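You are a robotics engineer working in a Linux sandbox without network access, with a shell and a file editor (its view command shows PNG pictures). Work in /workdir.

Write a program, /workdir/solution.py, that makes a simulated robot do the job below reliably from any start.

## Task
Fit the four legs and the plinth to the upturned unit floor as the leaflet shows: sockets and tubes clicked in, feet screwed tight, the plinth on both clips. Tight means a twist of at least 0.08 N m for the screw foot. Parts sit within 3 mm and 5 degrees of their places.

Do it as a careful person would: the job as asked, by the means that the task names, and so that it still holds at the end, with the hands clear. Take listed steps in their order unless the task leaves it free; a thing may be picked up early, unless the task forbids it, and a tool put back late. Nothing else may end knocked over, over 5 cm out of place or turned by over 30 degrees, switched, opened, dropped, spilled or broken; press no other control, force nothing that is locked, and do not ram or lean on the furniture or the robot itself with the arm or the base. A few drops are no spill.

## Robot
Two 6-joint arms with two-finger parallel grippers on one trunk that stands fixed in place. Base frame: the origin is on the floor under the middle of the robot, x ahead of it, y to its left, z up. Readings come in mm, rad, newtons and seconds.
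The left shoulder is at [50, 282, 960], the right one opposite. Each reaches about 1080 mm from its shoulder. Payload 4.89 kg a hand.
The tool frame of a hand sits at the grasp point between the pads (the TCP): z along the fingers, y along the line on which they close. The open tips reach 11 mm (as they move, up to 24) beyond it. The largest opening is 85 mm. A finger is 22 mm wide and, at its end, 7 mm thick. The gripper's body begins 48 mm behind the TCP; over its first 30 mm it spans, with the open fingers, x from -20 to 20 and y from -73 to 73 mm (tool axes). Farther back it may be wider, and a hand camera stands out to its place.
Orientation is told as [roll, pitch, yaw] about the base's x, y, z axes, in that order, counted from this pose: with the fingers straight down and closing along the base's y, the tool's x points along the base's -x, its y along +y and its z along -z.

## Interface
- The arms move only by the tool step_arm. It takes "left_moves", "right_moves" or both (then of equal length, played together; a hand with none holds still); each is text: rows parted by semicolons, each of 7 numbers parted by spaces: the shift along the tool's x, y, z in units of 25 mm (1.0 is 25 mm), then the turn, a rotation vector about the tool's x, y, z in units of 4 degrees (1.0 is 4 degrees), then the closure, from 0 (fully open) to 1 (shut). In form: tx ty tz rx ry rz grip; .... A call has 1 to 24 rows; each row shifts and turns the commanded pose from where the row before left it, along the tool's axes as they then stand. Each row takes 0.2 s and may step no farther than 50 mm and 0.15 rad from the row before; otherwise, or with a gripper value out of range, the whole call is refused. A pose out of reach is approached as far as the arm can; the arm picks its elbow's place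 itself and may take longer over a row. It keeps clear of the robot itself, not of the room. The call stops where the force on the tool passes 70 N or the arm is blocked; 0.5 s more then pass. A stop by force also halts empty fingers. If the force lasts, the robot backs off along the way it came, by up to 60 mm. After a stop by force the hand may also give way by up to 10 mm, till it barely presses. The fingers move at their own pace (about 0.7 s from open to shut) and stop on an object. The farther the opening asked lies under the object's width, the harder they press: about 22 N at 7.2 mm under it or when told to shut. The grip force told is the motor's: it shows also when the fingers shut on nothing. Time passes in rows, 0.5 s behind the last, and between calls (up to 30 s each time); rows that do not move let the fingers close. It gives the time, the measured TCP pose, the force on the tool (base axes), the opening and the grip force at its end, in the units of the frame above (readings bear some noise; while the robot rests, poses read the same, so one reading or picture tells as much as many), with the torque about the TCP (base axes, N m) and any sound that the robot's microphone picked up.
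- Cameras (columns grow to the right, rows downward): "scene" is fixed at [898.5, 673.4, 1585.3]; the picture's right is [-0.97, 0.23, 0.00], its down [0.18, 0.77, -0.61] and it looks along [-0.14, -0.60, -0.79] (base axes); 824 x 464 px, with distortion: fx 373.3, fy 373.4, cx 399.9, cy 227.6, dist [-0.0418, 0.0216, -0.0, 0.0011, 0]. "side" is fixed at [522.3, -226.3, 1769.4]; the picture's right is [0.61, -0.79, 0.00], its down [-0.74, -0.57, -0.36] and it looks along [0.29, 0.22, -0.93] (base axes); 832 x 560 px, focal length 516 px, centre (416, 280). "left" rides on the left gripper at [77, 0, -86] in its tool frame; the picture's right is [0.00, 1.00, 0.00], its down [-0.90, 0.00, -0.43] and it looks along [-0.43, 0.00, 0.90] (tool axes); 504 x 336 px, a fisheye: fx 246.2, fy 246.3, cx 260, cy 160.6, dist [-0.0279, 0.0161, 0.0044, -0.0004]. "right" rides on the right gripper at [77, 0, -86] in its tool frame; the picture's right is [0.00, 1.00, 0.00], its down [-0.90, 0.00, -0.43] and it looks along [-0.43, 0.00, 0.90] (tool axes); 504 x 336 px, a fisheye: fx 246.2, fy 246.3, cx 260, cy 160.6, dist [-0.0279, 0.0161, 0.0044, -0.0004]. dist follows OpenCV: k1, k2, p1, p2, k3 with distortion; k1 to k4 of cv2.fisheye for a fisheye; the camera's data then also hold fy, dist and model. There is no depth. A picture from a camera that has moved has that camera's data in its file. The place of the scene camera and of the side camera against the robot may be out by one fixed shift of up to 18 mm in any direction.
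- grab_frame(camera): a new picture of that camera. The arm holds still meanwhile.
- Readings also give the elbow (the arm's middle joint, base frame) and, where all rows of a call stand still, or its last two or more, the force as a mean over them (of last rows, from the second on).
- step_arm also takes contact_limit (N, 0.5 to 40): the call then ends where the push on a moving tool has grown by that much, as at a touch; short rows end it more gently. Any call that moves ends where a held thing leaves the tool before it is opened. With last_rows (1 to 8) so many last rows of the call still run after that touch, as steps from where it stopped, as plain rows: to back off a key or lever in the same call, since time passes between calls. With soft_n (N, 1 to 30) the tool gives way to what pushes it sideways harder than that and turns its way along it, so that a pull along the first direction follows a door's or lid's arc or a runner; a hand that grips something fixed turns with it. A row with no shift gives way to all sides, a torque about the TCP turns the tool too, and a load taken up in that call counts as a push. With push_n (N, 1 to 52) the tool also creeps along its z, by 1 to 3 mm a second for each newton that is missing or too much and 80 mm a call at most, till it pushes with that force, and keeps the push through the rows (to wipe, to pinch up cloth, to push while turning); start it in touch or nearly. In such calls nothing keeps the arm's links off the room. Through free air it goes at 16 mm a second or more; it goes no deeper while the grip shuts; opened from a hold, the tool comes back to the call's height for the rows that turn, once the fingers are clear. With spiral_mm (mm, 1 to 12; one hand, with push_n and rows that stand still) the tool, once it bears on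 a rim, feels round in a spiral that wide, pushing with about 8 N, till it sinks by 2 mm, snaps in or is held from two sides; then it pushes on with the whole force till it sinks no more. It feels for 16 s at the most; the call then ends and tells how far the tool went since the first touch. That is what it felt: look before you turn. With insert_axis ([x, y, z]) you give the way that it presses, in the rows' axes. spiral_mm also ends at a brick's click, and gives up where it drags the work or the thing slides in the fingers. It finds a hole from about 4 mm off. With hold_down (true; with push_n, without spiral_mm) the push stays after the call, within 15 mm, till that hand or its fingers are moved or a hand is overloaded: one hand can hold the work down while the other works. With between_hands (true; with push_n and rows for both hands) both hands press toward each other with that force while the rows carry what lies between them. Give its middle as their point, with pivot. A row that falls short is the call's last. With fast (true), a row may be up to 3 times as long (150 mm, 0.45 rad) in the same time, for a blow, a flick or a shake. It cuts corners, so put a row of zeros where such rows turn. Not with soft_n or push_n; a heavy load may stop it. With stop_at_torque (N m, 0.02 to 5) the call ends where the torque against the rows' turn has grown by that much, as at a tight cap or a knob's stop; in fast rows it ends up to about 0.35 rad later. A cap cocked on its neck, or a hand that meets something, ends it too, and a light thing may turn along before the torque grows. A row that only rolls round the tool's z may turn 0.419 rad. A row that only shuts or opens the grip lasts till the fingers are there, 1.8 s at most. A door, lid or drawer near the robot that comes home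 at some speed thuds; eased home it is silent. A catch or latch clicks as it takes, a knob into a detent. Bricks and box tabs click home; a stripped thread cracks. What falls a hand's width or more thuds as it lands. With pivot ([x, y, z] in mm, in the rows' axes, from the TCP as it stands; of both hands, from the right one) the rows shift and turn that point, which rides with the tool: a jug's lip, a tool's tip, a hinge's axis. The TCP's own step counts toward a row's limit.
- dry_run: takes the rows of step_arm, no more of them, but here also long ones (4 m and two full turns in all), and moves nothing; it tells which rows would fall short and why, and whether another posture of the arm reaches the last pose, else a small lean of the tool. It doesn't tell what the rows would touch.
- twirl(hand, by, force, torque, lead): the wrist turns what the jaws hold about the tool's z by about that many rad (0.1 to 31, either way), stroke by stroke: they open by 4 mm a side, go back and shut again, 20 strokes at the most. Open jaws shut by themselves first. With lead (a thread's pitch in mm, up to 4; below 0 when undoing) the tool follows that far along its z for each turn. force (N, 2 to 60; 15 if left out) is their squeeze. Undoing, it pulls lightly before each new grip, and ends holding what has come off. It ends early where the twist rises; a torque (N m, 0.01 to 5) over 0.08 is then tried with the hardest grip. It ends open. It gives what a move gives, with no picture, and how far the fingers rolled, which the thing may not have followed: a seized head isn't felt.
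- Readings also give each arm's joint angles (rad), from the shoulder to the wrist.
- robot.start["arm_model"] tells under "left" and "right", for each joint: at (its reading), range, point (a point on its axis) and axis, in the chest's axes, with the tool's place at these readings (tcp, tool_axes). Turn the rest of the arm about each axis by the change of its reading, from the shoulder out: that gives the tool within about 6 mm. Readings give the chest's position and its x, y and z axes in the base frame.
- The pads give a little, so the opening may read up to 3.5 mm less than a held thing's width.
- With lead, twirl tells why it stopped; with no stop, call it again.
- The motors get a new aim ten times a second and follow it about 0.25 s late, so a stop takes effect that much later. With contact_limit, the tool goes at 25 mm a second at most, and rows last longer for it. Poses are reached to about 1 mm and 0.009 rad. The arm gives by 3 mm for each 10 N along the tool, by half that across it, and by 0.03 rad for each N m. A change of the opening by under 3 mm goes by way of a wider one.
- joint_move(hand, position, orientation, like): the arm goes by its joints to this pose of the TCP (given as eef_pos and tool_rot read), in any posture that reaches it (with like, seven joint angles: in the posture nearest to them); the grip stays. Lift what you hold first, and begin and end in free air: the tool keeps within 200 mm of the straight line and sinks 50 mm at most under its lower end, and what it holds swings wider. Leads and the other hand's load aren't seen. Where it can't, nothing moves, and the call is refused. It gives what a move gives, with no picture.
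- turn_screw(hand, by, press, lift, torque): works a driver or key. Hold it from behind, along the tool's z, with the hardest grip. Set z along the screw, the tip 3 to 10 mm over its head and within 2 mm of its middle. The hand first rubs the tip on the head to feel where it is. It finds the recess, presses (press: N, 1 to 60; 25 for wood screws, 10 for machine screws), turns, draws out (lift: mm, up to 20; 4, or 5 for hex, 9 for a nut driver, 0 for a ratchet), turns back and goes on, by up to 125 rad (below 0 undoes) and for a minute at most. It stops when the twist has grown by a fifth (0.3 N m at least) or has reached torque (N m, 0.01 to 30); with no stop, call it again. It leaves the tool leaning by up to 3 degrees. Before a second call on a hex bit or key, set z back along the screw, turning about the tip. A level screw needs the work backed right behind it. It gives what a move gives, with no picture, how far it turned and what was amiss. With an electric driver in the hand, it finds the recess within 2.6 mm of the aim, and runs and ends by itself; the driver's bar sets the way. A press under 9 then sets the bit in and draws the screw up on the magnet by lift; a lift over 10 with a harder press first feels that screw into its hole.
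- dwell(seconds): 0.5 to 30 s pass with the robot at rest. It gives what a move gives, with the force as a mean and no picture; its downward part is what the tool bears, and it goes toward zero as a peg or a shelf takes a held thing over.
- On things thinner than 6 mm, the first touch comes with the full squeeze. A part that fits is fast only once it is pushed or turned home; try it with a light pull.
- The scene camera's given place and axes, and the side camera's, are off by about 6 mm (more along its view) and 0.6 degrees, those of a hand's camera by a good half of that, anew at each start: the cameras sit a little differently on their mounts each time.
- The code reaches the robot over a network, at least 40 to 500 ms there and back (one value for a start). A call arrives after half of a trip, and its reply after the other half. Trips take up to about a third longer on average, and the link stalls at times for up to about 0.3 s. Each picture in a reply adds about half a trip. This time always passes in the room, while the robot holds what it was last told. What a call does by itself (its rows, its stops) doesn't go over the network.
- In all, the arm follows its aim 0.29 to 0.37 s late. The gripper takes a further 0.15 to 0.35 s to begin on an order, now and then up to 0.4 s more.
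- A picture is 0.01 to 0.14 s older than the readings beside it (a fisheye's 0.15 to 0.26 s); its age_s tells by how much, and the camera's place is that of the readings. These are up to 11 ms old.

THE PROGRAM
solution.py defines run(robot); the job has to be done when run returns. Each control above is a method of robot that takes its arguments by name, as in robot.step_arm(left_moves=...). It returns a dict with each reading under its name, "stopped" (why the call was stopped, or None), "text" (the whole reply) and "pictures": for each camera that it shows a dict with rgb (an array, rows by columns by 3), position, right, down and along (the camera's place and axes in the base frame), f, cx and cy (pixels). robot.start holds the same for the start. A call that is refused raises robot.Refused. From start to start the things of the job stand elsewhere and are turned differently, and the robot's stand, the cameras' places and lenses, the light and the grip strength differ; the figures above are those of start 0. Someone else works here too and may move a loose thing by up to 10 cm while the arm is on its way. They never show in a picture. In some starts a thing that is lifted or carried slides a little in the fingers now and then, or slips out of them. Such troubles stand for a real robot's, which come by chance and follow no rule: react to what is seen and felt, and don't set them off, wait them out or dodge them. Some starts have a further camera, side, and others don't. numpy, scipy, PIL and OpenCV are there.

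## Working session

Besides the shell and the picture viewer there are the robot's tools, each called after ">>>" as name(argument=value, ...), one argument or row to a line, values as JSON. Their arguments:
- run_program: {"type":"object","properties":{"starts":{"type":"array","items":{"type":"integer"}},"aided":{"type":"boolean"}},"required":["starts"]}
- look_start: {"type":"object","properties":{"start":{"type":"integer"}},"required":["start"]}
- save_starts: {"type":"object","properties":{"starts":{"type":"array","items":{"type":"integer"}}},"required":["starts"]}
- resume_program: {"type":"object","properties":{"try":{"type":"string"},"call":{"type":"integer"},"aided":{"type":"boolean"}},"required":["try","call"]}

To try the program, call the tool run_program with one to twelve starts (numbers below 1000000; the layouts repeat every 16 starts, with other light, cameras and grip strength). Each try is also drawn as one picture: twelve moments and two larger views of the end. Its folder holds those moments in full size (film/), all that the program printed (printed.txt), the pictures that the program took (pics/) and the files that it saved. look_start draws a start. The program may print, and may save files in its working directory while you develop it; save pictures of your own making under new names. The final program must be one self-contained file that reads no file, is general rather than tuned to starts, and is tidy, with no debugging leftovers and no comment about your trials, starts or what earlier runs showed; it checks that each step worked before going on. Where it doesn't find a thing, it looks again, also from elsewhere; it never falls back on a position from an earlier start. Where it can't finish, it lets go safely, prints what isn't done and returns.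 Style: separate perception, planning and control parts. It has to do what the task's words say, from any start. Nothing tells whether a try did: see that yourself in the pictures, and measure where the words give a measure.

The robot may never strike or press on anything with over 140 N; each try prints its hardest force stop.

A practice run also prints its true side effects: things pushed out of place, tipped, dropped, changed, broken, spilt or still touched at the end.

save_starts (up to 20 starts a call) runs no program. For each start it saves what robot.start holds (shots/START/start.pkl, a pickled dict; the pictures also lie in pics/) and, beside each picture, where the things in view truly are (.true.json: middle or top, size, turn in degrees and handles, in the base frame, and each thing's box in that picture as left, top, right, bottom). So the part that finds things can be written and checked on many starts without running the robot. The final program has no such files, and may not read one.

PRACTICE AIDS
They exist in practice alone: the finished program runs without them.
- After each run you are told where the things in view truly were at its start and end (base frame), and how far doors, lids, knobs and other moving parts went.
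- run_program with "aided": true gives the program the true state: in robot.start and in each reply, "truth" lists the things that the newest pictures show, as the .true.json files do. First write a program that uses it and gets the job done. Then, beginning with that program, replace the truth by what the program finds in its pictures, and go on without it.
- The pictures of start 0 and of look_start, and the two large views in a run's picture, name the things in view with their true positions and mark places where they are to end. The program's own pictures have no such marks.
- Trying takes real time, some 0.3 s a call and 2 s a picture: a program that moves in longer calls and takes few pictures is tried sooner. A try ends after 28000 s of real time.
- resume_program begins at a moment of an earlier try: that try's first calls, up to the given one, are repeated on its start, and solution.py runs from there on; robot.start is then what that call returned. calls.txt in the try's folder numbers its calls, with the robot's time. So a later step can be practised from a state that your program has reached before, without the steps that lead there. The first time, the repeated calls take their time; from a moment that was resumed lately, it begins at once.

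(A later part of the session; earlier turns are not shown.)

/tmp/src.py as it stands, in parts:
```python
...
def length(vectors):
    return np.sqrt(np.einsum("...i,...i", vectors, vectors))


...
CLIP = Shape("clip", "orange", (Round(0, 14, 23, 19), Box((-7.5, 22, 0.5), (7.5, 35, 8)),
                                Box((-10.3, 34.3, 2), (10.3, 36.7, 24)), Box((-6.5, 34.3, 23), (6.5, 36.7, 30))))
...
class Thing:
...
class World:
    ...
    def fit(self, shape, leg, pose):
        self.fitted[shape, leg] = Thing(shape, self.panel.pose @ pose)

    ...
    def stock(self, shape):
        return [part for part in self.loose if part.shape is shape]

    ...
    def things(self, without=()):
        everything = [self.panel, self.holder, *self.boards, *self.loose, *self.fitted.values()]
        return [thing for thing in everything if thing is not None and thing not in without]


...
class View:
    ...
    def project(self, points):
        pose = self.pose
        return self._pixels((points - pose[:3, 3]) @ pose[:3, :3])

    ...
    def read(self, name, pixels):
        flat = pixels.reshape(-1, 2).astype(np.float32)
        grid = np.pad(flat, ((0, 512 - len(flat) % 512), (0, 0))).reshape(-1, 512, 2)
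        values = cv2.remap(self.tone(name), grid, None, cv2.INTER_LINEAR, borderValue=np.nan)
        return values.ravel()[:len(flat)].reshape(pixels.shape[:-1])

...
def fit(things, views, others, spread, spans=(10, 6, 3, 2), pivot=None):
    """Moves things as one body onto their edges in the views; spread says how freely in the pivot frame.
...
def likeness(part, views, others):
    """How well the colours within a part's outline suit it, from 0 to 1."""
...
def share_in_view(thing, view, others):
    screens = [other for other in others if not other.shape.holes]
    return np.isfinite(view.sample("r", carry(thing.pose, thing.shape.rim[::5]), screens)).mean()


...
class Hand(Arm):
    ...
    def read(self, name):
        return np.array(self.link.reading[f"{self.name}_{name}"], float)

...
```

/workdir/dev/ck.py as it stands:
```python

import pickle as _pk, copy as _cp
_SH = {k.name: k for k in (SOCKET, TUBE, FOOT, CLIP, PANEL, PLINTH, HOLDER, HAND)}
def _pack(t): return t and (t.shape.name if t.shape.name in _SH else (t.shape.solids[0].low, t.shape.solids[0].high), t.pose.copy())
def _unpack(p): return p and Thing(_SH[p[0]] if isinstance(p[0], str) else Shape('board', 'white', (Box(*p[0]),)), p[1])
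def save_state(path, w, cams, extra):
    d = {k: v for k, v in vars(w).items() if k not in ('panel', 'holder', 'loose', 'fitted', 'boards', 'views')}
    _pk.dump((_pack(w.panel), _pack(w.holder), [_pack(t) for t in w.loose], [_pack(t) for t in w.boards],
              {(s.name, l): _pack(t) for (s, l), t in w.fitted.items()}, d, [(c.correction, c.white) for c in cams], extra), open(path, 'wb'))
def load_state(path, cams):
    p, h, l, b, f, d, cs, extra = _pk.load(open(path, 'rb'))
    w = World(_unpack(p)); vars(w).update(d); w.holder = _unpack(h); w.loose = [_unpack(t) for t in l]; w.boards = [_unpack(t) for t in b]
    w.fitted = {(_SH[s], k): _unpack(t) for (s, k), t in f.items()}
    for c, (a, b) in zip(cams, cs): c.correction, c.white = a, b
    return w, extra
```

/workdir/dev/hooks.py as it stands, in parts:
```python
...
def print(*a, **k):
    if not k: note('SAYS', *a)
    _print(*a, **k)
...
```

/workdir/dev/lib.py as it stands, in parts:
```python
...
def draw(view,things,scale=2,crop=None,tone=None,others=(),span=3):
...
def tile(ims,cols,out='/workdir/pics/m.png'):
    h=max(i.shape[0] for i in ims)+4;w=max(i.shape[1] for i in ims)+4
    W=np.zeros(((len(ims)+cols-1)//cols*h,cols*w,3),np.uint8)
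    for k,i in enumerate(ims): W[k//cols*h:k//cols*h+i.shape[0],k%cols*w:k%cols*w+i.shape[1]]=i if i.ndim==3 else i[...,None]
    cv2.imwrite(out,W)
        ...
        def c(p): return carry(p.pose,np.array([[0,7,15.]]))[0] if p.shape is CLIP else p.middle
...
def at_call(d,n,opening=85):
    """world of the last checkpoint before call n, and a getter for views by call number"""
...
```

>>> run_program(
  starts=[512,529,546,563,580,597,614,631,648,665,682,702],
)

```text
start 512: the program ran to its end; ended at 1629 s after 773 calls; force stops 0; side effects: none; picture: runs/034_start512/film.png
truly, at the start (base frame, mm): unit floor panel middle [835.0, 85.0, 731.0], turned -97.0 degrees; plinth clip middle [927.0, -158.0, 735.0], turned -134.0 degrees; plinth clip middle [919.0, -269.0, 735.0], turned 164.0 degrees; sage plinth middle [810.0, -351.0, 796.0], turned -180.0 degrees; leg socket middle [745.0, 458.0, 741.0], turned 5.0 degrees; leg socket middle [893.0, 445.0, 741.0], turned -141.0 degrees; leg socket middle [634.0, 196.0, 741.0], turned 84.0 degrees; leg socket middle [785.0, 305.0, 747.0], turned -90.0 degrees; leg tube middle [916.0, 292.0, 782.0], turned 166.0 degrees; leg tube middle [914.0, 364.0, 782.0], turned 7.0 degrees; leg tube middle [618.0, 313.0, 782.0], turned 9.0 degrees; leg tube middle [979.0, 444.0, 782.0], turned -141.0 degrees; screw foot middle [665.0, -151.0, 741.0], turned 100.0 degrees; screw foot middle [679.0, -273.0, 741.0], turned -56.0 degrees; screw foot middle [753.0, -150.0, 741.0], turned -27.0 degrees; screw foot middle [799.0, -270.0, 741.0], turned 62.0 degrees
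truly, at the end (base frame, mm): unit floor panel middle [813.0, 76.0, 731.0], turned -106.0 degrees; plinth clip middle [914.0, 146.0, 785.0], turned -105.0 degrees; plinth clip middle [863.0, -37.0, 785.0], turned -105.0 degrees; sage plinth middle [922.0, 47.0, 810.0], turned -106.0 degrees; leg socket middle [719.0, 4.0, 749.0], turned -93.0 degrees; leg socket middle [769.0, 187.0, 749.0], turned 152.0 degrees; leg socket middle [908.0, 148.0, 749.0], turned 64.0 degrees; leg socket middle [857.0, -35.0, 749.0], turned 28.0 degrees; leg tube middle [719.0, 4.0, 808.0], turned 103.0 degrees; leg tube middle [769.0, 187.0, 808.0], turned -43.0 degrees; leg tube middle [908.0, 148.0, 808.0], turned -15.0 degrees; leg tube middle [857.0, -35.0, 808.0], turned -38.0 degrees; screw foot middle [908.0, 148.0, 869.0], turned 112.0 degrees; screw foot middle [857.0, -35.0, 869.0], turned 146.0 degrees; screw foot middle [769.0, 187.0, 869.0], turned -45.0 degrees; screw foot middle [719.0, 4.0, 869.0], turned 45.0 degrees
Done: the four legs and the plinth are fitted.

start 529: the program ran to its end; ended at 1388 s after 747 calls; force stops 0; side effects: none; picture: runs/034_start529/film.png
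truly, at the start (base frame, mm): unit floor panel middle [710.0, 0.0, 731.0], turned -90.0 degrees; plinth clip middle [787.0, -220.0, 735.0], turned 97.0 degrees; plinth clip middle [824.0, -318.0, 735.0], turned -77.0 degrees; sage plinth middle [710.0, -401.0, 796.0], turned -180.0 degrees; leg socket middle [575.0, 467.0, 741.0], turned 62.0 degrees; leg socket middle [588.0, 191.0, 742.0], turned -80.0 degrees; leg socket middle [685.0, 345.0, 747.0], turned -90.0 degrees; leg socket middle [595.0, 345.0, 747.0], turned 103.0 degrees; leg tube middle [910.0, 163.0, 782.0], turned 146.0 degrees; leg tube middle [883.0, 286.0, 782.0], turned -169.0 degrees; leg tube middle [797.0, 406.0, 782.0], turned -43.0 degrees; leg tube middle [947.0, 350.0, 782.0], turned 115.0 degrees; screw foot middle [572.0, -221.0, 741.0], turned 37.0 degrees; screw foot middle [584.0, -316.0, 741.0], turned -138.0 degrees; screw foot middle [701.0, -217.0, 741.0], turned -114.0 degrees; screw foot middle [673.0, -311.0, 741.0], turned -104.0 degrees
truly, at the end (base frame, mm): unit floor panel middle [710.0, 0.0, 731.0], turned -90.0 degrees; plinth clip middle [788.0, 95.0, 785.0], turned -90.0 degrees; plinth clip middle [788.0, -95.0, 785.0], turned -90.0 degrees; sage plinth middle [822.0, 1.0, 810.0], turned -90.0 degrees; leg socket middle [782.0, 95.0, 749.0], turned -128.0 degrees; leg socket middle [638.0, -95.0, 749.0], turned -83.0 degrees; leg socket middle [638.0, 95.0, 749.0], turned 124.0 degrees; leg socket middle [782.0, -95.0, 749.0], turned -53.0 degrees; leg tube middle [638.0, -95.0, 808.0], turned 84.0 degrees; leg tube middle [782.0, -95.0, 808.0], turned 36.0 degrees; leg tube middle [782.0, 95.0, 808.0], turned 136.0 degrees; leg tube middle [638.0, 95.0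, 808.0], turned 51.0 degrees; screw foot middle [782.0, 95.0, 869.0], turned -90.0 degrees; screw foot middle [782.0, -95.0, 869.0], turned 110.0 degrees; screw foot middle [638.0, -95.0, 869.0], turned -140.0 degrees; screw foot middle [638.0, 95.0, 869.0], turned -107.0 degrees
Setback: the panel is not where it was
Done: the four legs and the plinth are fitted.

start 546: the program ran to its end; ended at 1379 s after 712 calls; force stops 0; side effects: none; picture: runs/034_start546/film.png
truly, at the start (base frame, mm): unit floor panel middle [823.0, 24.0, 731.0], turned -90.0 degrees; plinth clip middle [859.0, -189.0, 735.0], turned 107.0 degrees; plinth clip middle [958.0, -287.0, 735.0], turned 92.0 degrees; sage plinth middle [810.0, -351.0, 796.0], turned -180.0 degrees; leg socket middle [692.0, 463.0, 741.0], turned 105.0 degrees; leg socket middle [634.0, 323.0, 741.0], turned 45.0 degrees; leg socket middle [784.0, 453.0, 742.0], turned 1.0 degrees; leg socket middle [840.0, 249.0, 741.0], turned 93.0 degrees; leg tube middle [1101.0, 232.0, 782.0], turned -128.0 degrees; leg tube middle [629.0, 182.0, 782.0], turned -91.0 degrees; leg tube middle [971.0, 370.0, 782.0], turned 150.0 degrees; leg tube middle [1084.0, 420.0, 782.0], turned 137.0 degrees; screw foot middle [630.0, 32.0, 741.0], turned 4.0 degrees; screw foot middle [692.0, -275.0, 741.0], turned -53.0 degrees; screw foot middle [718.0, -184.0, 741.0], turned 69.0 degrees; screw foot middle [792.0, -290.0, 741.0], turned -86.0 degrees
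truly, at the end (base frame, mm): unit floor panel middle [801.0, 26.0, 731.0], turned -96.0 degrees; plinth clip middle [869.0, -76.0, 785.0], turned -96.0 degrees; plinth clip middle [889.0, 112.0, 785.0], turned -97.0 degrees; sage plinth middle [913.0, 13.0, 810.0], turned -96.0 degrees; leg socket middle [862.0, -76.0, 749.0], turned 167.0 degrees; leg socket middle [739.0, 128.0, 749.0], turned -24.0 degrees; leg socket middle [719.0, -61.0, 749.0], turned -88.0 degrees; leg socket middle [883.0, 113.0, 749.0], turned -157.0 degrees; leg tube middle [739.0, 128.0, 808.0], turned -164.0 degrees; leg tube middle [862.0, -76.0, 808.0], turned 62.0 degrees; leg tube middle [883.0, 113.0, 808.0], turned -106.0 degrees; leg tube middle [719.0, -61.0, 808.0], turned 70.0 degrees; screw foot middle [883.0, 113.0, 869.0], turned 132.0 degrees; screw foot middle [862.0, -76.0, 869.0], turned 146.0 degrees; screw foot middle [719.0, -61.0, 869.0], turned 37.0 degrees; screw foot middle [739.0, 128.0, 869.0], turned -65.0 degrees
Done: the four legs and the plinth are fitted.

start 563: the program ran to its end; ended at 1505 s after 696 calls; force stops 0; side effects: none; picture: runs/034_start563/film.png
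truly, at the start (base frame, mm): unit floor panel middle [714.0, -29.0, 731.0], turned -88.0 degrees; plinth clip middle [822.0, -276.0, 735.0], turned 68.0 degrees; plinth clip middle [780.0, -387.0, 735.0], turned -106.0 degrees; sage plinth middle [710.0, -451.0, 796.0], turned -180.0 degrees; leg socket middle [593.0, 367.0, 741.0], turned -108.0 degrees; leg socket middle [595.0, 205.0, 747.0], turned -90.0 degrees; leg socket middle [689.0, 374.0, 741.0], turned -154.0 degrees; leg socket middle [739.0, 252.0, 741.0], turned -98.0 degrees; leg tube middle [945.0, 113.0, 782.0], turned -155.0 degrees; leg tube middle [767.0, 322.0, 782.0], turned 5.0 degrees; leg tube middle [821.0, 195.0, 782.0], turned -46.0 degrees; leg tube middle [931.0, 355.0, 782.0], turned -171.0 degrees; screw foot middle [681.0, -290.0, 741.0], turned -114.0 degrees; screw foot middle [575.0, -293.0, 741.0], turned -13.0 degrees; screw foot middle [527.0, -212.0, 741.0], turned -83.0 degrees; screw foot middle [691.0, -382.0, 741.0], turned -74.0 degrees
truly, at the end (base frame, mm): unit floor panel middle [714.0, -29.0, 731.0], turned -88.0 degrees; plinth clip middle [789.0, 69.0, 785.0], turned -88.0 degrees; plinth clip middle [796.0, -121.0, 785.0], turned -88.0 degrees; sage plinth middle [826.0, -25.0, 810.0], turned -88.0 degrees; leg socket middle [789.0, -121.0, 749.0], turned 69.0 degrees; leg socket middle [782.0, 69.0, 749.0], turned 115.0 degrees; leg socket middle [646.0, -127.0, 749.0], turned 125.0 degrees; leg socket middle [638.0, 63.0, 749.0], turned -125.0 degrees; leg tube middle [638.0, 63.0, 808.0], turned 159.0 degrees; leg tube middle [789.0, -121.0, 808.0], turned -155.0 degrees; leg tube middle [782.0, 69.0, 808.0], turned 152.0 degrees; leg tube middle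 [646.0, -127.0, 808.0], turned 113.0 degrees; screw foot middle [646.0, -127.0, 869.0], turned -136.0 degrees; screw foot middle [782.0, 69.0, 869.0], turned -137.0 degrees; screw foot middle [789.0, -121.0, 869.0], turned 151.0 degrees; screw foot middle [638.0, 63.0, 869.0], turned -74.0 degrees
Done: the four legs and the plinth are fitted.

start 580: the program ran to its end; ended at 1685 s after 871 calls; force stops 0; side effects: none; picture: runs/034_start580/film.png
truly, at the start (base frame, mm): unit floor panel middle [817.0, 153.0, 731.0], turned -89.0 degrees; plinth clip middle [885.0, -57.0, 735.0], turned -98.0 degrees; plinth clip middle [837.0, -164.0, 735.0], turned 133.0 degrees; sage plinth middle [810.0, -251.0, 796.0], turned -180.0 degrees; leg socket middle [841.0, 503.0, 741.0], turned -92.0 degrees; leg socket middle [632.0, 352.0, 741.0], turned -100.0 degrees; leg socket middle [894.0, 369.0, 741.0], turned -103.0 degrees; leg socket middle [1028.0, 393.0, 741.0], turned 86.0 degrees; leg tube middle [1005.0, 199.0, 782.0], turned 11.0 degrees; leg tube middle [1029.0, 497.0, 782.0], turned 37.0 degrees; leg tube middle [756.0, 584.0, 782.0], turned 113.0 degrees; leg tube middle [830.0, 576.0, 782.0], turned 166.0 degrees; screw foot middle [616.0, 177.0, 741.0], turned -140.0 degrees; screw foot middle [637.0, -163.0, 741.0], turned -166.0 degrees; screw foot middle [761.0, -56.0, 741.0], turned -163.0 degrees; screw foot middle [633.0, -52.0, 741.0], turned -180.0 degrees
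truly, at the end (base frame, mm): unit floor panel middle [781.0, 158.0, 731.0], turned -103.0 degrees; plinth clip middle [880.0, 232.0, 785.0], turned -103.0 degrees; plinth clip middle [836.0, 48.0, 785.0], turned -103.0 degrees; sage plinth middle [891.0, 131.0, 810.0], turned -103.0 degrees; leg socket middle [733.0, 267.0, 749.0], turned 159.0 degrees; leg socket middle [873.0, 234.0, 749.0], turned 111.0 degrees; leg socket middle [830.0, 49.0, 749.0], turned -2.0 degrees; leg socket middle [689.0, 82.0, 749.0], turned 18.0 degrees; leg tube middle [733.0, 267.0, 808.0], turned -43.0 degrees; leg tube middle [689.0, 82.0, 808.0], turned -33.0 degrees; leg tube middle [830.0, 49.0, 808.0], turned 87.0 degrees; leg tube middle [873.0, 234.0, 808.0], turned 11.0 degrees; screw foot middle [830.0, 49.0, 869.0], turned -14.0 degrees; screw foot middle [689.0, 82.0, 869.0], turned 170.0 degrees; screw foot middle [733.0, 267.0, 869.0], turned -178.0 degrees; screw foot middle [873.0, 234.0, 869.0], turned 74.0 degrees
Setback: the tube did not click in
Setback: things round the clip are no longer as they were
Done: the four legs and the plinth are fitted.

start 597: the program ran to its end; ended at 1373 s after 714 calls; force stops 0; side effects: none; picture: runs/034_start597/film.png
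truly, at the start (base frame, mm): unit floor panel middle [760.0, 0.0, 731.0], turned -90.0 degrees; plinth clip middle [605.0, -315.0, 735.0], turned -167.0 degrees; plinth clip middle [904.0, -338.0, 735.0], turned -91.0 degrees; sage plinth middle [760.0, -401.0, 796.0], turned -180.0 degrees; leg socket middle [996.0, 174.0, 741.0], turned 87.0 degrees; leg socket middle [725.0, 406.0, 741.0], turned -122.0 degrees; leg socket middle [986.0, 346.0, 741.0], turned -176.0 degrees; leg socket middle [899.0, 301.0, 741.0], turned -95.0 degrees; leg tube middle [572.0, 210.0, 782.0], turned 113.0 degrees; leg tube middle [830.0, 214.0, 782.0], turned 19.0 degrees; leg tube middle [1044.0, 428.0, 782.0], turned -91.0 degrees; leg tube middle [838.0, 403.0, 782.0], turned 81.0 degrees; screw foot middle [602.0, -201.0, 741.0], turned -100.0 degrees; screw foot middle [720.0, -296.0, 741.0], turned 155.0 degrees; screw foot middle [705.0, -204.0, 741.0], turned 174.0 degrees; screw foot middle [872.0, -254.0, 741.0], turned -127.0 degrees
truly, at the end (base frame, mm): unit floor panel middle [759.0, 0.0, 731.0], turned -90.0 degrees; plinth clip middle [838.0, 95.0, 785.0], turned -90.0 degrees; plinth clip middle [837.0, -95.0, 785.0], turned -90.0 degrees; sage plinth middle [872.0, -1.0, 810.0], turned -90.0 degrees; leg socket middle [687.0, -95.0, 749.0], turned 24.0 degrees; leg socket middle [831.0, -95.0, 749.0], turned 5.0 degrees; leg socket middle [687.0, 95.0, 749.0], turned 128.0 degrees; leg socket middle [831.0, 95.0, 749.0], turned 128.0 degrees; leg tube middle [831.0, 95.0, 808.0], turned -16.0 degrees; leg tube middle [687.0, 95.0, 808.0], turned -29.0 degrees; leg tube middle [687.0, -95.0, 808.0], turned -166.0 degrees; leg tube middle [831.0,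 -95.0, 808.0], turned -80.0 degrees; screw foot middle [831.0, 95.0, 869.0], turned 160.0 degrees; screw foot middle [831.0, -95.0, 869.0], turned 40.0 degrees; screw foot middle [687.0, 95.0, 869.0], turned 157.0 degrees; screw foot middle [687.0, -95.0, 869.0], turned -150.0 degrees
Done: the four legs and the plinth are fitted.

start 614: the program ran to its end; ended at 1420 s after 731 calls; force stops 0; side effects: none; picture: runs/034_start614/film.png
truly, at the start (base frame, mm): unit floor panel middle [810.0, 0.0, 731.0], turned -90.0 degrees; plinth clip middle [927.0, -207.0, 735.0], turned -118.0 degrees; plinth clip middle [917.0, -335.0, 735.0], turned 87.0 degrees; sage plinth middle [810.0, -401.0, 796.0], turned -180.0 degrees; leg socket middle [625.0, 358.0, 741.0], turned -21.0 degrees; leg socket middle [695.0, 255.0, 747.0], turned -90.0 degrees; leg socket middle [910.0, 297.0, 741.0], turned 141.0 degrees; leg socket middle [919.0, 406.0, 741.0], turned -28.0 degrees; leg tube middle [619.0, 191.0, 782.0], turned -12.0 degrees; leg tube middle [722.0, 429.0, 782.0], turned -104.0 degrees; leg tube middle [771.0, 190.0, 782.0], turned 60.0 degrees; leg tube middle [996.0, 320.0, 782.0], turned 95.0 degrees; screw foot middle [705.0, -215.0, 741.0], turned -90.0 degrees; screw foot middle [646.0, -318.0, 741.0], turned -117.0 degrees; screw foot middle [821.0, -236.0, 741.0], turned -154.0 degrees; screw foot middle [769.0, -322.0, 741.0], turned 98.0 degrees
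truly, at the end (base frame, mm): unit floor panel middle [796.0, 0.0, 731.0], turned -94.0 degrees; plinth clip middle [881.0, 89.0, 785.0], turned -94.0 degrees; plinth clip middle [867.0, -101.0, 785.0], turned -94.0 degrees; sage plinth middle [908.0, -7.0, 810.0], turned -94.0 degrees; leg socket middle [717.0, -90.0, 749.0], turned -147.0 degrees; leg socket middle [874.0, 89.0, 749.0], turned -128.0 degrees; leg socket middle [731.0, 100.0, 749.0], turned 72.0 degrees; leg socket middle [861.0, -100.0, 749.0], turned 117.0 degrees; leg tube middle [874.0, 89.0, 808.0], turned -39.0 degrees; leg tube middle [861.0, -100.0, 808.0], turned 39.0 degrees; leg tube middle [731.0, 100.0, 808.0], turned 4.0 degrees; leg tube middle [717.0, -90.0, 808.0], turned 22.0 degrees; screw foot middle [874.0, 89.0, 869.0], turned -95.0 degrees; screw foot middle [861.0, -100.0, 869.0], turned 80.0 degrees; screw foot middle [717.0, -90.0, 869.0], turned 176.0 degrees; screw foot middle [731.0, 100.0, 869.0], turned 92.0 degrees
Done: the four legs and the plinth are fitted.

start 631: the program ran to its end; ended at 1561 s after 785 calls; force stops 0; side effects: none; picture: runs/034_start631/film.png
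truly, at the start (base frame, mm): unit floor panel middle [760.0, 0.0, 731.0], turned -90.0 degrees; plinth clip middle [877.0, -236.0, 735.0], turned 179.0 degrees; plinth clip middle [851.0, -323.0, 735.0], turned -88.0 degrees; sage plinth middle [760.0, -401.0, 796.0], turned -180.0 degrees; leg socket middle [573.0, 406.0, 741.0], turned 154.0 degrees; leg socket middle [588.0, 206.0, 742.0], turned 37.0 degrees; leg socket middle [754.0, 405.0, 741.0], turned 0.0 degrees; leg socket middle [794.0, 283.0, 741.0], turned -61.0 degrees; leg tube middle [910.0, 196.0, 782.0], turned 79.0 degrees; leg tube middle [844.0, 424.0, 782.0], turned -97.0 degrees; leg tube middle [870.0, 333.0, 782.0], turned 88.0 degrees; leg tube middle [954.0, 344.0, 782.0], turned -175.0 degrees; screw foot middle [626.0, -196.0, 741.0], turned -103.0 degrees; screw foot middle [664.0, -285.0, 741.0], turned -3.0 degrees; screw foot middle [793.0, -213.0, 741.0], turned -136.0 degrees; screw foot middle [765.0, -318.0, 741.0], turned -97.0 degrees
truly, at the end (base frame, mm): unit floor panel middle [760.0, 0.0, 731.0], turned -90.0 degrees; plinth clip middle [838.0, 95.0, 785.0], turned -90.0 degrees; plinth clip middle [838.0, -95.0, 785.0], turned -90.0 degrees; sage plinth middle [873.0, 1.0, 810.0], turned -90.0 degrees; leg socket middle [832.0, 95.0, 749.0], turned -107.0 degrees; leg socket middle [832.0, -95.0, 749.0], turned -112.0 degrees; leg socket middle [688.0, 95.0, 749.0], turned -71.0 degrees; leg socket middle [688.0, -95.0, 749.0], turned -131.0 degrees; leg tube middle [688.0, 95.0, 808.0], turned 32.0 degrees; leg tube middle [832.0, 95.0, 808.0], turned 8.0 degrees; leg tube middle [832.0, -95.0, 808.0], turned -70.0 degrees; leg tube middle [688.0, -95.0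, 808.0], turned 120.0 degrees; screw foot middle [832.0, 95.0, 869.0], turned 46.0 degrees; screw foot middle [832.0, -95.0, 869.0], turned -114.0 degrees; screw foot middle [688.0, -95.0, 869.0], turned -161.0 degrees; screw foot middle [688.0, 95.0, 869.0], turned -99.0 degrees
Setback: things round the clip are no longer as they were
Done: the four legs and the plinth are fitted.

start 648: the program ran to its end; ended at 1653 s after 787 calls; force stops 0; side effects: none; picture: runs/034_start648/film.png
truly, at the start (base frame, mm): unit floor panel middle [818.0, -28.0, 731.0], turned -84.0 degrees; plinth clip middle [911.0, -281.0, 735.0], turned -129.0 degrees; plinth clip middle [927.0, -365.0, 735.0], turned -82.0 degrees; sage plinth middle [810.0, -451.0, 796.0], turned -180.0 degrees; leg socket middle [655.0, 363.0, 741.0], turned -78.0 degrees; leg socket middle [695.0, 205.0, 747.0], turned -90.0 degrees; leg socket middle [785.0, 390.0, 741.0], turned 117.0 degrees; leg socket middle [1031.0, 164.0, 741.0], turned -149.0 degrees; leg tube middle [613.0, -11.0, 782.0], turned -102.0 degrees; leg tube middle [868.0, 179.0, 782.0], turned 23.0 degrees; leg tube middle [887.0, 310.0, 782.0], turned 171.0 degrees; leg tube middle [1085.0, 256.0, 782.0], turned -70.0 degrees; screw foot middle [799.0, -263.0, 741.0], turned 92.0 degrees; screw foot middle [719.0, -317.0, 741.0], turned 12.0 degrees; screw foot middle [616.0, -253.0, 741.0], turned -118.0 degrees; screw foot middle [820.0, -343.0, 741.0], turned -99.0 degrees
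truly, at the end (base frame, mm): unit floor panel middle [792.0, -36.0, 731.0], turned -91.0 degrees; plinth clip middle [872.0, 58.0, 785.0], turned -91.0 degrees; plinth clip middle [870.0, -131.0, 785.0], turned -90.0 degrees; sage plinth middle [905.0, -37.0, 810.0], turned -91.0 degrees; leg socket middle [865.0, 58.0, 749.0], turned -99.0 degrees; leg socket middle [863.0, -132.0, 749.0], turned 105.0 degrees; leg socket middle [719.0, -130.0, 749.0], turned 41.0 degrees; leg socket middle [721.0, 60.0, 749.0], turned 179.0 degrees; leg tube middle [863.0, -132.0, 808.0], turned 106.0 degrees; leg tube middle [719.0, -130.0, 808.0], turned -41.0 degrees; leg tube middle [865.0, 58.0, 808.0], turned 160.0 degrees; leg tube middle [721.0, 60.0, 808.0], turned -118.0 degrees; screw foot middle [721.0, 60.0, 869.0], turned 75.0 degrees; screw foot middle [865.0, 58.0, 869.0], turned 43.0 degrees; screw foot middle [863.0, -132.0, 869.0], turned 113.0 degrees; screw foot middle [719.0, -130.0, 869.0], turned -124.0 degrees
Done: the four legs and the plinth are fitted.

start 665: the program ran to its end; ended at 1579 s after 731 calls; force stops 0; side effects: none; picture: runs/034_start665/film.png
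truly, at the start (base frame, mm): unit floor panel middle [645.0, -73.0, 731.0], turned -5.0 degrees; plinth clip middle [855.0, 23.0, 735.0], turned 3.0 degrees; plinth clip middle [992.0, -92.0, 735.0], turned -79.0 degrees; sage plinth middle [1051.0, -90.0, 796.0], turned -90.0 degrees; leg socket middle [310.0, -15.0, 741.0], turned 177.0 degrees; leg socket middle [404.0, -263.0, 741.0], turned 11.0 degrees; leg socket middle [334.0, 90.0, 741.0], turned 177.0 degrees; leg socket middle [429.0, 85.0, 741.0], turned 0.0 degrees; leg tube middle [420.0, -36.0, 782.0], turned -10.0 degrees; leg tube middle [269.0, 173.0, 782.0], turned 19.0 degrees; leg tube middle [218.0, -232.0, 782.0], turned 15.0 degrees; leg tube middle [411.0, 155.0, 782.0], turned 25.0 degrees; screw foot middle [870.0, -228.0, 741.0], turned 121.0 degrees; screw foot middle [970.0, -206.0, 741.0], turned -52.0 degrees; screw foot middle [854.0, -142.0, 741.0], turned -5.0 degrees; screw foot middle [867.0, -61.0, 741.0], turned -14.0 degrees
truly, at the end (base frame, mm): unit floor panel middle [645.0, -74.0, 731.0], turned -5.0 degrees; plinth clip middle [746.0, -4.0, 785.0], turned -5.0 degrees; plinth clip middle [556.0, 12.0, 785.0], turned -5.0 degrees; sage plinth middle [655.0, 38.0, 810.0], turned -5.0 degrees; leg socket middle [734.0, -154.0, 749.0], turned 104.0 degrees; leg socket middle [544.0, -138.0, 749.0], turned 63.0 degrees; leg socket middle [745.0, -10.0, 749.0], turned 52.0 degrees; leg socket middle [556.0, 5.0, 749.0], turned 83.0 degrees; leg tube middle [544.0, -138.0, 808.0], turned -66.0 degrees; leg tube middle [745.0, -10.0, 808.0], turned -113.0 degrees; leg tube middle [734.0, -154.0, 808.0], turned -34.0 degrees; leg tube middle [556.0, 5.0, 808.0],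 turned 103.0 degrees; screw foot middle [734.0, -154.0, 869.0], turned 84.0 degrees; screw foot middle [544.0, -138.0, 869.0], turned -80.0 degrees; screw foot middle [745.0, -10.0, 869.0], turned -129.0 degrees; screw foot middle [556.0, 5.0, 869.0], turned 87.0 degrees
Done: the four legs and the plinth are fitted.

start 682: the program ran to its end; ended at 1808 s after 932 calls; force stops 0; side effects: none; picture: runs/034_start682/film.png
truly, at the start (base frame, mm): unit floor panel middle [810.0, 50.0, 731.0], turned -90.0 degrees; plinth clip middle [635.0, -185.0, 735.0], turned 55.0 degrees; plinth clip middle [877.0, -256.0, 735.0], turned -60.0 degrees; sage plinth middle [810.0, -351.0, 796.0], turned -180.0 degrees; leg socket middle [641.0, 391.0, 741.0], turned 83.0 degrees; leg socket middle [640.0, 278.0, 741.0], turned -37.0 degrees; leg socket middle [810.0, 247.0, 741.0], turned -31.0 degrees; leg socket middle [998.0, 240.0, 741.0], turned -74.0 degrees; leg tube middle [751.0, 486.0, 782.0], turned 10.0 degrees; leg tube middle [892.0, 286.0, 782.0], turned -62.0 degrees; leg tube middle [1038.0, 158.0, 782.0], turned -7.0 degrees; leg tube middle [962.0, 452.0, 782.0], turned 48.0 degrees; screw foot middle [629.0, -62.0, 741.0], turned 93.0 degrees; screw foot middle [712.0, -279.0, 741.0], turned -121.0 degrees; screw foot middle [738.0, -169.0, 741.0], turned 133.0 degrees; screw foot middle [898.0, -165.0, 741.0], turned -92.0 degrees
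truly, at the end (base frame, mm): unit floor panel middle [814.0, 40.0, 731.0], turned -97.0 degrees; plinth clip middle [903.0, 126.0, 785.0], turned -96.0 degrees; plinth clip middle [881.0, -63.0, 785.0], turned -96.0 degrees; sage plinth middle [926.0, 29.0, 810.0], turned -97.0 degrees; leg socket middle [896.0, 126.0, 749.0], turned -166.0 degrees; leg socket middle [874.0, -63.0, 749.0], turned -50.0 degrees; leg socket middle [753.0, 143.0, 749.0], turned -67.0 degrees; leg socket middle [731.0, -46.0, 749.0], turned -134.0 degrees; leg tube middle [896.0, 126.0, 808.0], turned -162.0 degrees; leg tube middle [731.0, -46.0, 808.0], turned 138.0 degrees; leg tube middle [753.0, 143.0, 808.0], turned -47.0 degrees; leg tube middle [874.0, -63.0, 808.0], turned -111.0 degrees; screw foot middle [896.0, 126.0, 869.0], turned -39.0 degrees; screw foot middle [874.0, -63.0, 869.0], turned -173.0 degrees; screw foot middle [753.0, 143.0, 869.0], turned 117.0 degrees; screw foot middle [731.0, -46.0, 869.0], turned -123.0 degrees
Setback: the fingers met something on their way to the socket
Done: the four legs and the plinth are fitted.

start 702: the program ran to its end; ended at 1733 s after 886 calls; force stops 0; side effects: none; picture: runs/034_start702/film.png
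truly, at the start (base frame, mm): unit floor panel middle [725.0, 17.0, 731.0], turned -178.0 degrees; plinth clip middle [804.0, -202.0, 735.0], turned 8.0 degrees; plinth clip middle [827.0, -313.0, 735.0], turned 171.0 degrees; sage plinth middle [760.0, -401.0, 796.0], turned -180.0 degrees; leg socket middle [645.0, 345.0, 747.0], turned -90.0 degrees; leg socket middle [572.0, 225.0, 741.0], turned 112.0 degrees; leg socket middle [721.0, 411.0, 741.0], turned -171.0 degrees; leg socket middle [1084.0, 181.0, 741.0], turned 27.0 degrees; leg tube middle [809.0, 303.0, 782.0], turned 106.0 degrees; leg tube middle [974.0, 73.0, 782.0], turned 5.0 degrees; leg tube middle [966.0, 154.0, 782.0], turned -18.0 degrees; leg tube middle [816.0, 395.0, 782.0], turned -178.0 degrees; screw foot middle [605.0, -204.0, 741.0], turned 23.0 degrees; screw foot middle [629.0, -330.0, 741.0], turned 60.0 degrees; screw foot middle [725.0, -215.0, 741.0], turned -82.0 degrees; screw foot middle [731.0, -330.0, 741.0], turned -61.0 degrees
truly, at the end (base frame, mm): unit floor panel middle [725.0, 17.0, 731.0], turned -177.0 degrees; plinth clip middle [633.0, -66.0, 785.0], turned -178.0 degrees; plinth clip middle [823.0, -57.0, 785.0], turned -177.0 degrees; sage plinth middle [729.0, -96.0, 810.0], turned -177.0 degrees; leg socket middle [823.0, -51.0, 749.0], turned 115.0 degrees; leg socket middle [633.0, -59.0, 749.0], turned -35.0 degrees; leg socket middle [816.0, 93.0, 749.0], turned 131.0 degrees; leg socket middle [627.0, 85.0, 749.0], turned -102.0 degrees; leg tube middle [816.0, 93.0, 808.0], turned 53.0 degrees; leg tube middle [627.0, 85.0, 808.0], turned -122.0 degrees; leg tube middle [823.0, -51.0, 808.0], turned -161.0 degrees; leg tube middle [633.0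, -59.0, 808.0], turned 19.0 degrees; screw foot middle [823.0, -51.0, 869.0], turned -92.0 degrees; screw foot middle [633.0, -59.0, 869.0], turned -43.0 degrees; screw foot middle [816.0, 93.0, 869.0], turned -104.0 degrees; screw foot middle [627.0, 85.0, 869.0], turned -151.0 degrees
Setback: things round the clip are no longer as they were
Done: the four legs and the plinth are fitted.
```

View /workdir/runs/034_start580/film.png

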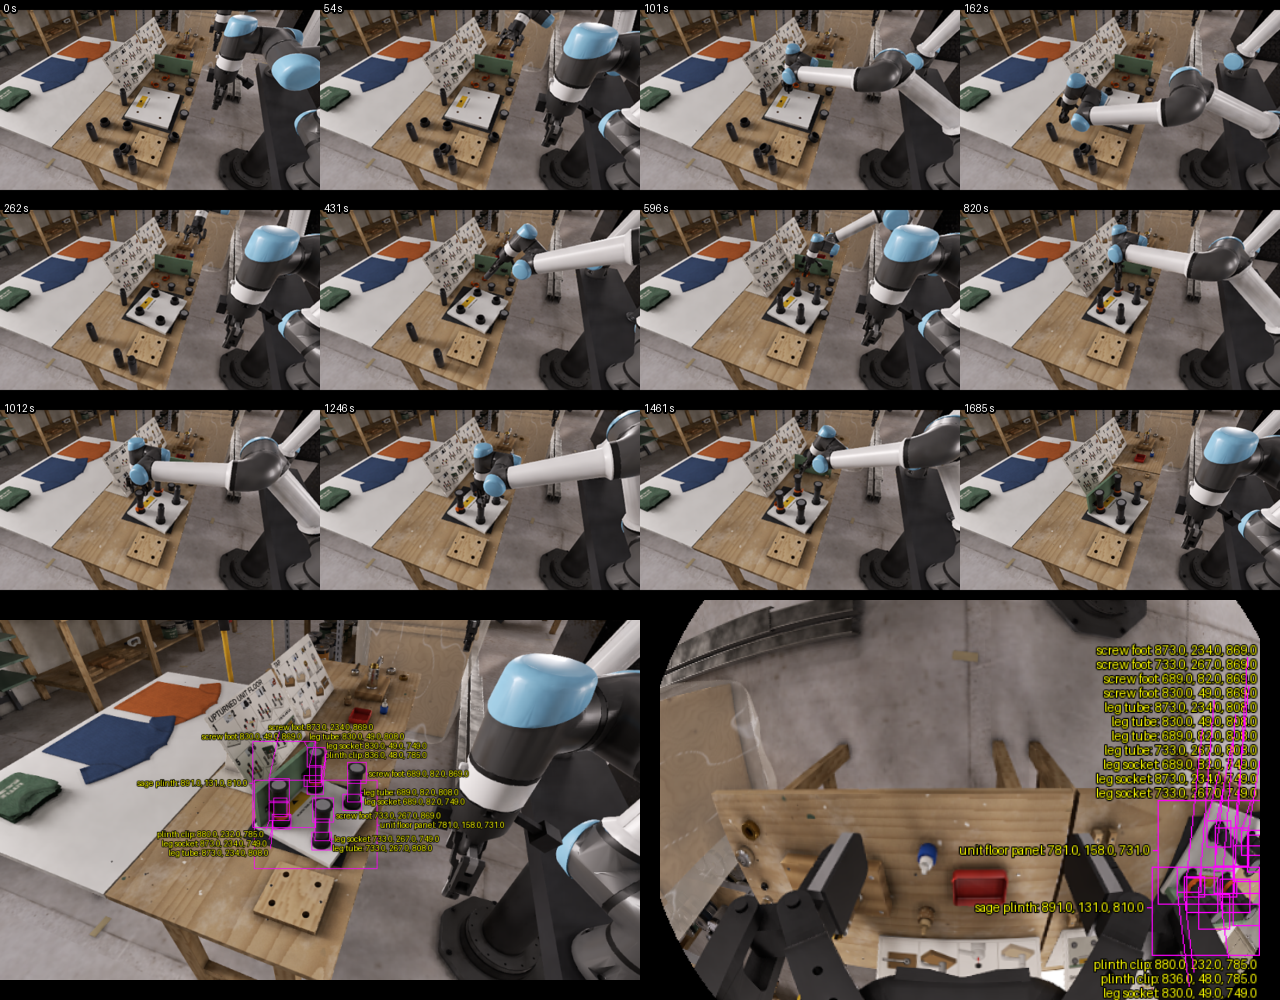

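```bash
cd /workdir; for s in 529 580 631 682 702; do echo "== $s"; grep -n -B5 -A3 "SAYS Setback" runs/034_start$s/log.txt | cut -c1-190; done; grep -h heldplinth runs/034_*/log.txt | cut -c1-170
```

```text
== 529
24-[82 t144] PICK socket [685. 345. 747.] T2 left lean 8 cost 0.6 open 62.0
25-[86 t152]   see True socket at [686. 345. 747.] T2
26-[89 t155]   see True socket at [686. 345. 748.] T2
27-[93 t159]   see True socket at [685. 345. 749.] T2
28-[100 t169]   panel False panel at [710.   0. 730.] T0
29:[100 t169] SAYS Setback: the panel is not where it was
30-[113 t198]   panel True panel at [710.   0. 730.] T0
31-[113 t198]    onleg socket 0 (np.float64(0.8), 'socket at [782.  95. 749.] T0')
32-[113 t198]    onleg socket 1 (np.float64(0.72), 'socket at [782. -95. 750.] T0')
== 580
66-[196 t351]   see True tube at [759. 588. 780.] T1
67-[200 t357]   see True tube at [758. 587. 779.] T1
68-[205 t367]   panel True panel at [782. 158. 730.] T0
69-[205 t367]   held tube at [829.  48. 853.] T0 -> tube at [829.  48. 853.] T0
70-[207 t386]   press [825.2  53.5 864.1] [-3.2 -2.3  9.1] 36.7
71:[208 t388] SAYS Setback: the tube did not click in
72-[221 t415]   panel True panel at [782. 158. 730.] T0
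73-[221 t415]    onleg socket 0 (np.float64(0.85), 'socket at [873. 234. 749.] T0')
74-[221 t415]    onleg socket 1 (np.float64(0.8), 'socket at [830.  49. 749.] T0')
--
123-[335 t620]   ! stopped in row 2 (right hand): it sank and bears again, or is held from two sides; the com | None 
124-[335 t620]   press [826.3  47.1 823.1] [ 0.9 -0.5  1. ] 45.7
125-[338 t624] STEP fit the clip of leg 1
126-[338 t624] PICK clip [ 842. -159.  735.] T3 left lean -32 cost 6.0 open 62.0
127-[345 t642]   see False clip at [ 837. -164.  735.] T3
128:[345 t642] SAYS Setback: things round the clip are no longer as they were
129-[364 t687]   again [ 836. -161.  894.] [0, 0, 0, 0, 0] []
130-[364 t687] STEP fit the clip of leg 1
131-[364 t687] PICK clip [879. -55. 736.] T3 left lean -16 cost 3.7 open 62.0
== 631
83-[213 t385]   feel 4.0 False [ 0.38 -0.19  0.1 ] [-1.6 -1.3  0.3]
84-[216 t389] STEP fit the clip of leg 1
85-[216 t389] PICK clip [ 844. -323.  736.] T3 right lean 16 cost 3.3 open 62.0
86-[222 t404]   see True clip at [ 852. -323.  735.] T3
87-[227 t410]   see False clip at [ 852. -323.  735.] T3
88:[227 t410] SAYS Setback: things round the clip are no longer as they were
89-[245 t461]   again [ 845. -321.  783.] [0, 0, 0, 0, 0] []
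90-[245 t461] STEP fit the clip of leg 1
91-[245 t461] PICK clip [ 877. -229.  736.] T3 right lean 16 cost 3.6 open 62.0
== 682
33-[110 t190] STEP fit the socket of leg 4
34-[110 t190] PICK socket [998. 240. 739.] T2 left lean 32 cost 1.4 open 62.0
35-[114 t196]   see True socket at [998. 240. 740.] T2
36-[117 t199]   see True socket at [998. 241. 741.] T2
37-[119 t202]   ! stopped in row 2 (left hand): the force on the tool changed by as much as was asked; the c | None 
38:[119 t202] SAYS Setback: the fingers met something on their way to the socket
39-[135 t240]   again [997. 242. 798.] [0, 0, 0, 0, 0] ['tube at [925. 338. 737.] T91']
40-[135 t240] STEP fit the socket of leg 4
41-[135 t240] PICK socket [998. 240. 740.] T2 left lean 24 cost 1.2 open 62.0
== 702
118-[359 t672]   panel True panel at [725.  17. 731.] T0
119-[359 t672]   held clip at [827. -46. 907.] T0 -> clip at [827. -46. 907.] T0
120-[364 t681] STEP fit the clip of leg 2
121-[364 t681] PICK clip [ 828. -306.  736.] T3 right lean -16 cost 3.1 open 62.0
122-[368 t687]   see False clip at [ 827. -313.  736.] T3
123:[368 t687] SAYS Setback: things round the clip are no longer as they were
124-[385 t729]   again [ 829. -305.  895.] [0, 0, 0, 0, 0] []
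125-[385 t729] STEP fit the clip of leg 2
126-[385 t729] PICK clip [ 805. -209.  737.] T4 right lean -8 cost 2.8 open 62.0
[740 t1536]   heldplinth 1 plinth at [ 857. -246.  851.] T0 -> False
[749 t1568]   heldplinth 3 plinth at [932.  43. 840.] T0 -> ('plinth at [932.  42. 841.] T0', array([ 0. , -0.8,  0.4]))
[711 t1295]   heldplinth 1 plinth at [ 839. -301.  849.] T0 -> ('plinth at [ 838. -301.  850.] T0', array([-0.4, -0.1,  0.3]))
[721 t1325]   heldplinth 3 plinth at [833.   1. 840.] T0 -> ('plinth at [834.   0. 842.] T0', array([ 0.1, -0.5,  1.9]))
[680 t1289]   heldplinth 1 plinth at [ 897. -286.  851.] T0 -> False
[689 t1321]   heldplinth 3 plinth at [924.  13. 840.] T0 -> ('plinth at [924.  12. 841.] T0', array([ 0.1, -0.2,  1. ]))
[662 t1406]   heldplinth 1 plinth at [ 854. -324.  850.] T0 -> ('plinth at [ 853. -324.  849.] T1', array([-0.4,  1.7, -1.2]))
[672 t1438]   heldplinth 3 plinth at [837. -25. 841.] T0 -> ('plinth at [837. -15. 841.] T0', array([ 0.2,  9.6, -0.6]))
[836 t1595]   heldplinth 1 plinth at [ 837. -165.  846.] T0 -> ('plinth at [ 837. -165.  844.] T0', array([ 0. ,  0.9, -1.6]))
[845 t1624]   heldplinth 3 plinth at [901. 129. 839.] T0 -> ('plinth at [901. 129. 837.] T2', array([-0.3, -1.5, -2.3]))
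[680 t1286]   heldplinth 1 plinth at [ 887. -300.  851.] T0 -> False
[690 t1318]   heldplinth 3 plinth at [882.  -1. 840.] T0 -> ('plinth at [883.   0. 840.] T0', array([ 0.5,  0.7, -0.4]))
[699 t1331]   heldplinth 1 plinth at [ 904. -308.  851.] T0 -> ('plinth at [ 903. -306.  850.] T0', array([-0.5,  1.4, -1. ]))
[708 t1362]   heldplinth 3 plinth at [919.  -9. 840.] T0 -> ('plinth at [919.  -9. 841.] T1', array([0.2, 1. , 1.3]))
[749 t1468]   heldplinth 1 plinth at [ 891. -302.  849.] T0 -> ('plinth at [ 891. -298.  830.] T5', array([  0.2,  10.8, -19.2]))
[759 t1502]   heldplinth 3 plinth at [883.  -0. 841.] T0 -> ('plinth at [884.  -4. 862.] T5', array([  0.7, -10.1,  21.8]))
[751 t1552]   heldplinth 1 plinth at [ 916. -338.  852.] T0 -> ('plinth at [ 916. -340.  846.] T3', array([-0.6, -6. , -5.3]))
[760 t1585]   heldplinth 3 plinth at [916. -37. 841.] T0 -> ('plinth at [916. -38. 841.] T0', array([ 0.2, -1. ,  0.8]))
[691 t1464]   heldplinth 1 plinth at [355.  77. 849.] T0 -> ('plinth at [355.  77. 850.] T0', array([-0.4,  0.2,  0.5]))
[703 t1507]   heldplinth 3 plinth at [654.  48. 841.] T0 -> ('plinth at [654.  48. 840.] T1', array([-0.5, -0.1, -1. ]))
[900 t1720]   heldplinth 1 plinth at [ 904. -274.  849.] T0 -> ('plinth at [ 903. -273.  848.] T0', array([-0.5,  1. , -0.6]))
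[909 t1749]   heldplinth 3 plinth at [936.  26. 841.] T0 -> ('plinth at [936.  25. 842.] T0', array([ 0.1, -0.4,  1.2]))
[849 t1635]   heldplinth 1 plinth at [ 429. -127.  855.] T0 -> ('plinth at [ 423. -126.  846.] T7', array([-13.7,   0.1,  -7.9]))
[861 t1669]   heldplinth 3 plinth at [ 730. -106.  840.] T0 -> ('plinth at [ 730. -106.  837.] T0', array([-0.3, -0.1, -3. ]))
```

```bash
cd /workdir; grep -n -A12 "heldplinth 3" runs/034_start563/log.txt | cut -c1-170 | head -8; sed -n 38,50p runs/034_start682/log.txt | cut -c1-170; grep -n "tube" runs/034_start682/log.txt | grep -E "PICK|SETDOWN" | cut -c1-150; sed -n 111,120p runs/034_start682/calls.txt | cut -c1-200
cat > /tmp/a.py <<'E'
exec(open('/workdir/dev/lib.py').read())
ims=[]
for d,n,op in (('034_start580',345,62),('034_start631',227,62),('034_start702',368,62)):
    w,get=at_call(d,n); v=get(n,op); c=min(w.stock(CLIP),key=lambda c:length(c.middle-v.tool[:3,3]))
    o=w.things([c]); m,a=fit([c],[v],o,(6,6,0,0,0,.2),(7,4,3,2)); now=Thing(CLIP,m@c.pose)
    print(d,share_in_view(c,v,o),a,now.middle-c.middle,likeness(now,[v],o),likeness(c,[v],o))
    u=v.project(c.middle); ims.append(draw(v,[c],3,(u[0]-70,u[1]-60,u[0]+70,u[1]+60),others=o))
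w,get=at_call('034_start682',117); 
for n in (114,117):
    v=get(n,62); ims.append(draw(v,w.loose,1))
tile(ims,3)
E
python /tmp/a.py
```

```text
158:[672 t1438]   heldplinth 3 plinth at [837. -25. 841.] T0 -> ('plinth at [837. -15. 841.] T0', array([ 0.2,  9.6, -0.6]))
159-[674 t1444]   ! stopped in row 13 (right hand): the force on the tool changed by as much as was asked; the | None 
160-[674 t1444]   feel 2.0 True [ 2.25 -0.25 -0.63] [ 1.4 -0.5 -5. ]
161-[676 t1450]   ! stopped in row 7 (right hand): the force on the tool changed by as much as was asked; the  | None 
162-[676 t1450]   feel 4.0 True [-0.15  0.16  2.77] [ 0.5  0.4 -2. ]
163-[678 t1454] STEP check the finished work
164-[693 t1498]   panel True panel at [714. -29. 731.] T0
165-[693 t1498]    onleg foot 0 (np.float64(0.64), 'foot at [782.  68. 869.] T0')
[119 t202] SAYS Setback: the fingers met something on their way to the socket
[135 t240]   again [997. 242. 798.] [0, 0, 0, 0, 0] ['tube at [925. 338. 737.] T91']
[135 t240] STEP fit the socket of leg 4
[135 t240] PICK socket [998. 240. 740.] T2 left lean 24 cost 1.2 open 62.0
[140 t257]   see True socket at [998. 240. 740.] T2
[143 t260]   see True socket at [998. 240. 741.] T2
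[148 t266]   see True socket at [999. 240. 742.] T2
[153 t275]   panel True panel at [809.  50. 730.] T0
[153 t275]   held socket at [737. -44. 783.] T0 -> socket at [737. -44. 783.] T0
[155 t281]   ! stopped in row 2 (left hand): it sank and bears again, or is held from two sides; the comm | snap 
[155 t281]   press [735.3 -42.7 769.2] [-0.3  0.1  2.3] 45.6
[156 t282]   ! stopped in row 1 (left hand): the force on the tool changed by as much as was asked; the c | None 
[156 t282]   feel 4.0 True [0.88 0.41 0.1 ] [ 0.   1.1 -0.4]
71:[221 t415] PICK tube [752. 486. 781.] T1 left lean 8 cost 0.7 open 53.0
81:[245 t456] PICK tube [963. 452. 781.] T0 left lean 24 cost 1.1 open 53.0
91:[266 t493] PICK tube [1038.  158.  782.] T0 left lean 40 cost 1.8 open 53.0
101:[290 t530] PICK tube [925. 338. 737.] T91 left lean -90 cost 2.0 open 53.0
105:[304 t552] SETDOWN tube [1019.  460.  739.]
110:[325 t598] PICK tube [960. 461. 736.] T90 left lean -90 cost 2.7 open 53.0
114:[339 t626] SETDOWN tube [999. 300. 739.]
119:[360 t668] PICK tube [935. 297. 736.] T91 left lean -90 cost 2.0 open 53.0
123:[375 t696] SETDOWN tube [1009.  500.  739.]
128:[396 t737] PICK tube [957. 466. 738.] T90 left lean 48 cost 4.2 open 53.0
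111 193.2 s step_arm
112 194.4 s step_arm
113 195.5 s step_arm
114 195.7 s grab_frame
115 197.8 s step_arm
116 198.9 s step_arm
117 199.0 s grab_frame
118 200.9 s step_arm
119 202.1 s step_arm
120 203.5 s step_arm
034_start580 1.0 0.0 [0. 0. 0.] 0.0 0.0
034_start631 1.0 0.0 [0. 0. 0.] 0.0 0.0
034_start702 1.0 0.0 [0. 0. 0.] 0.0 0.0
```

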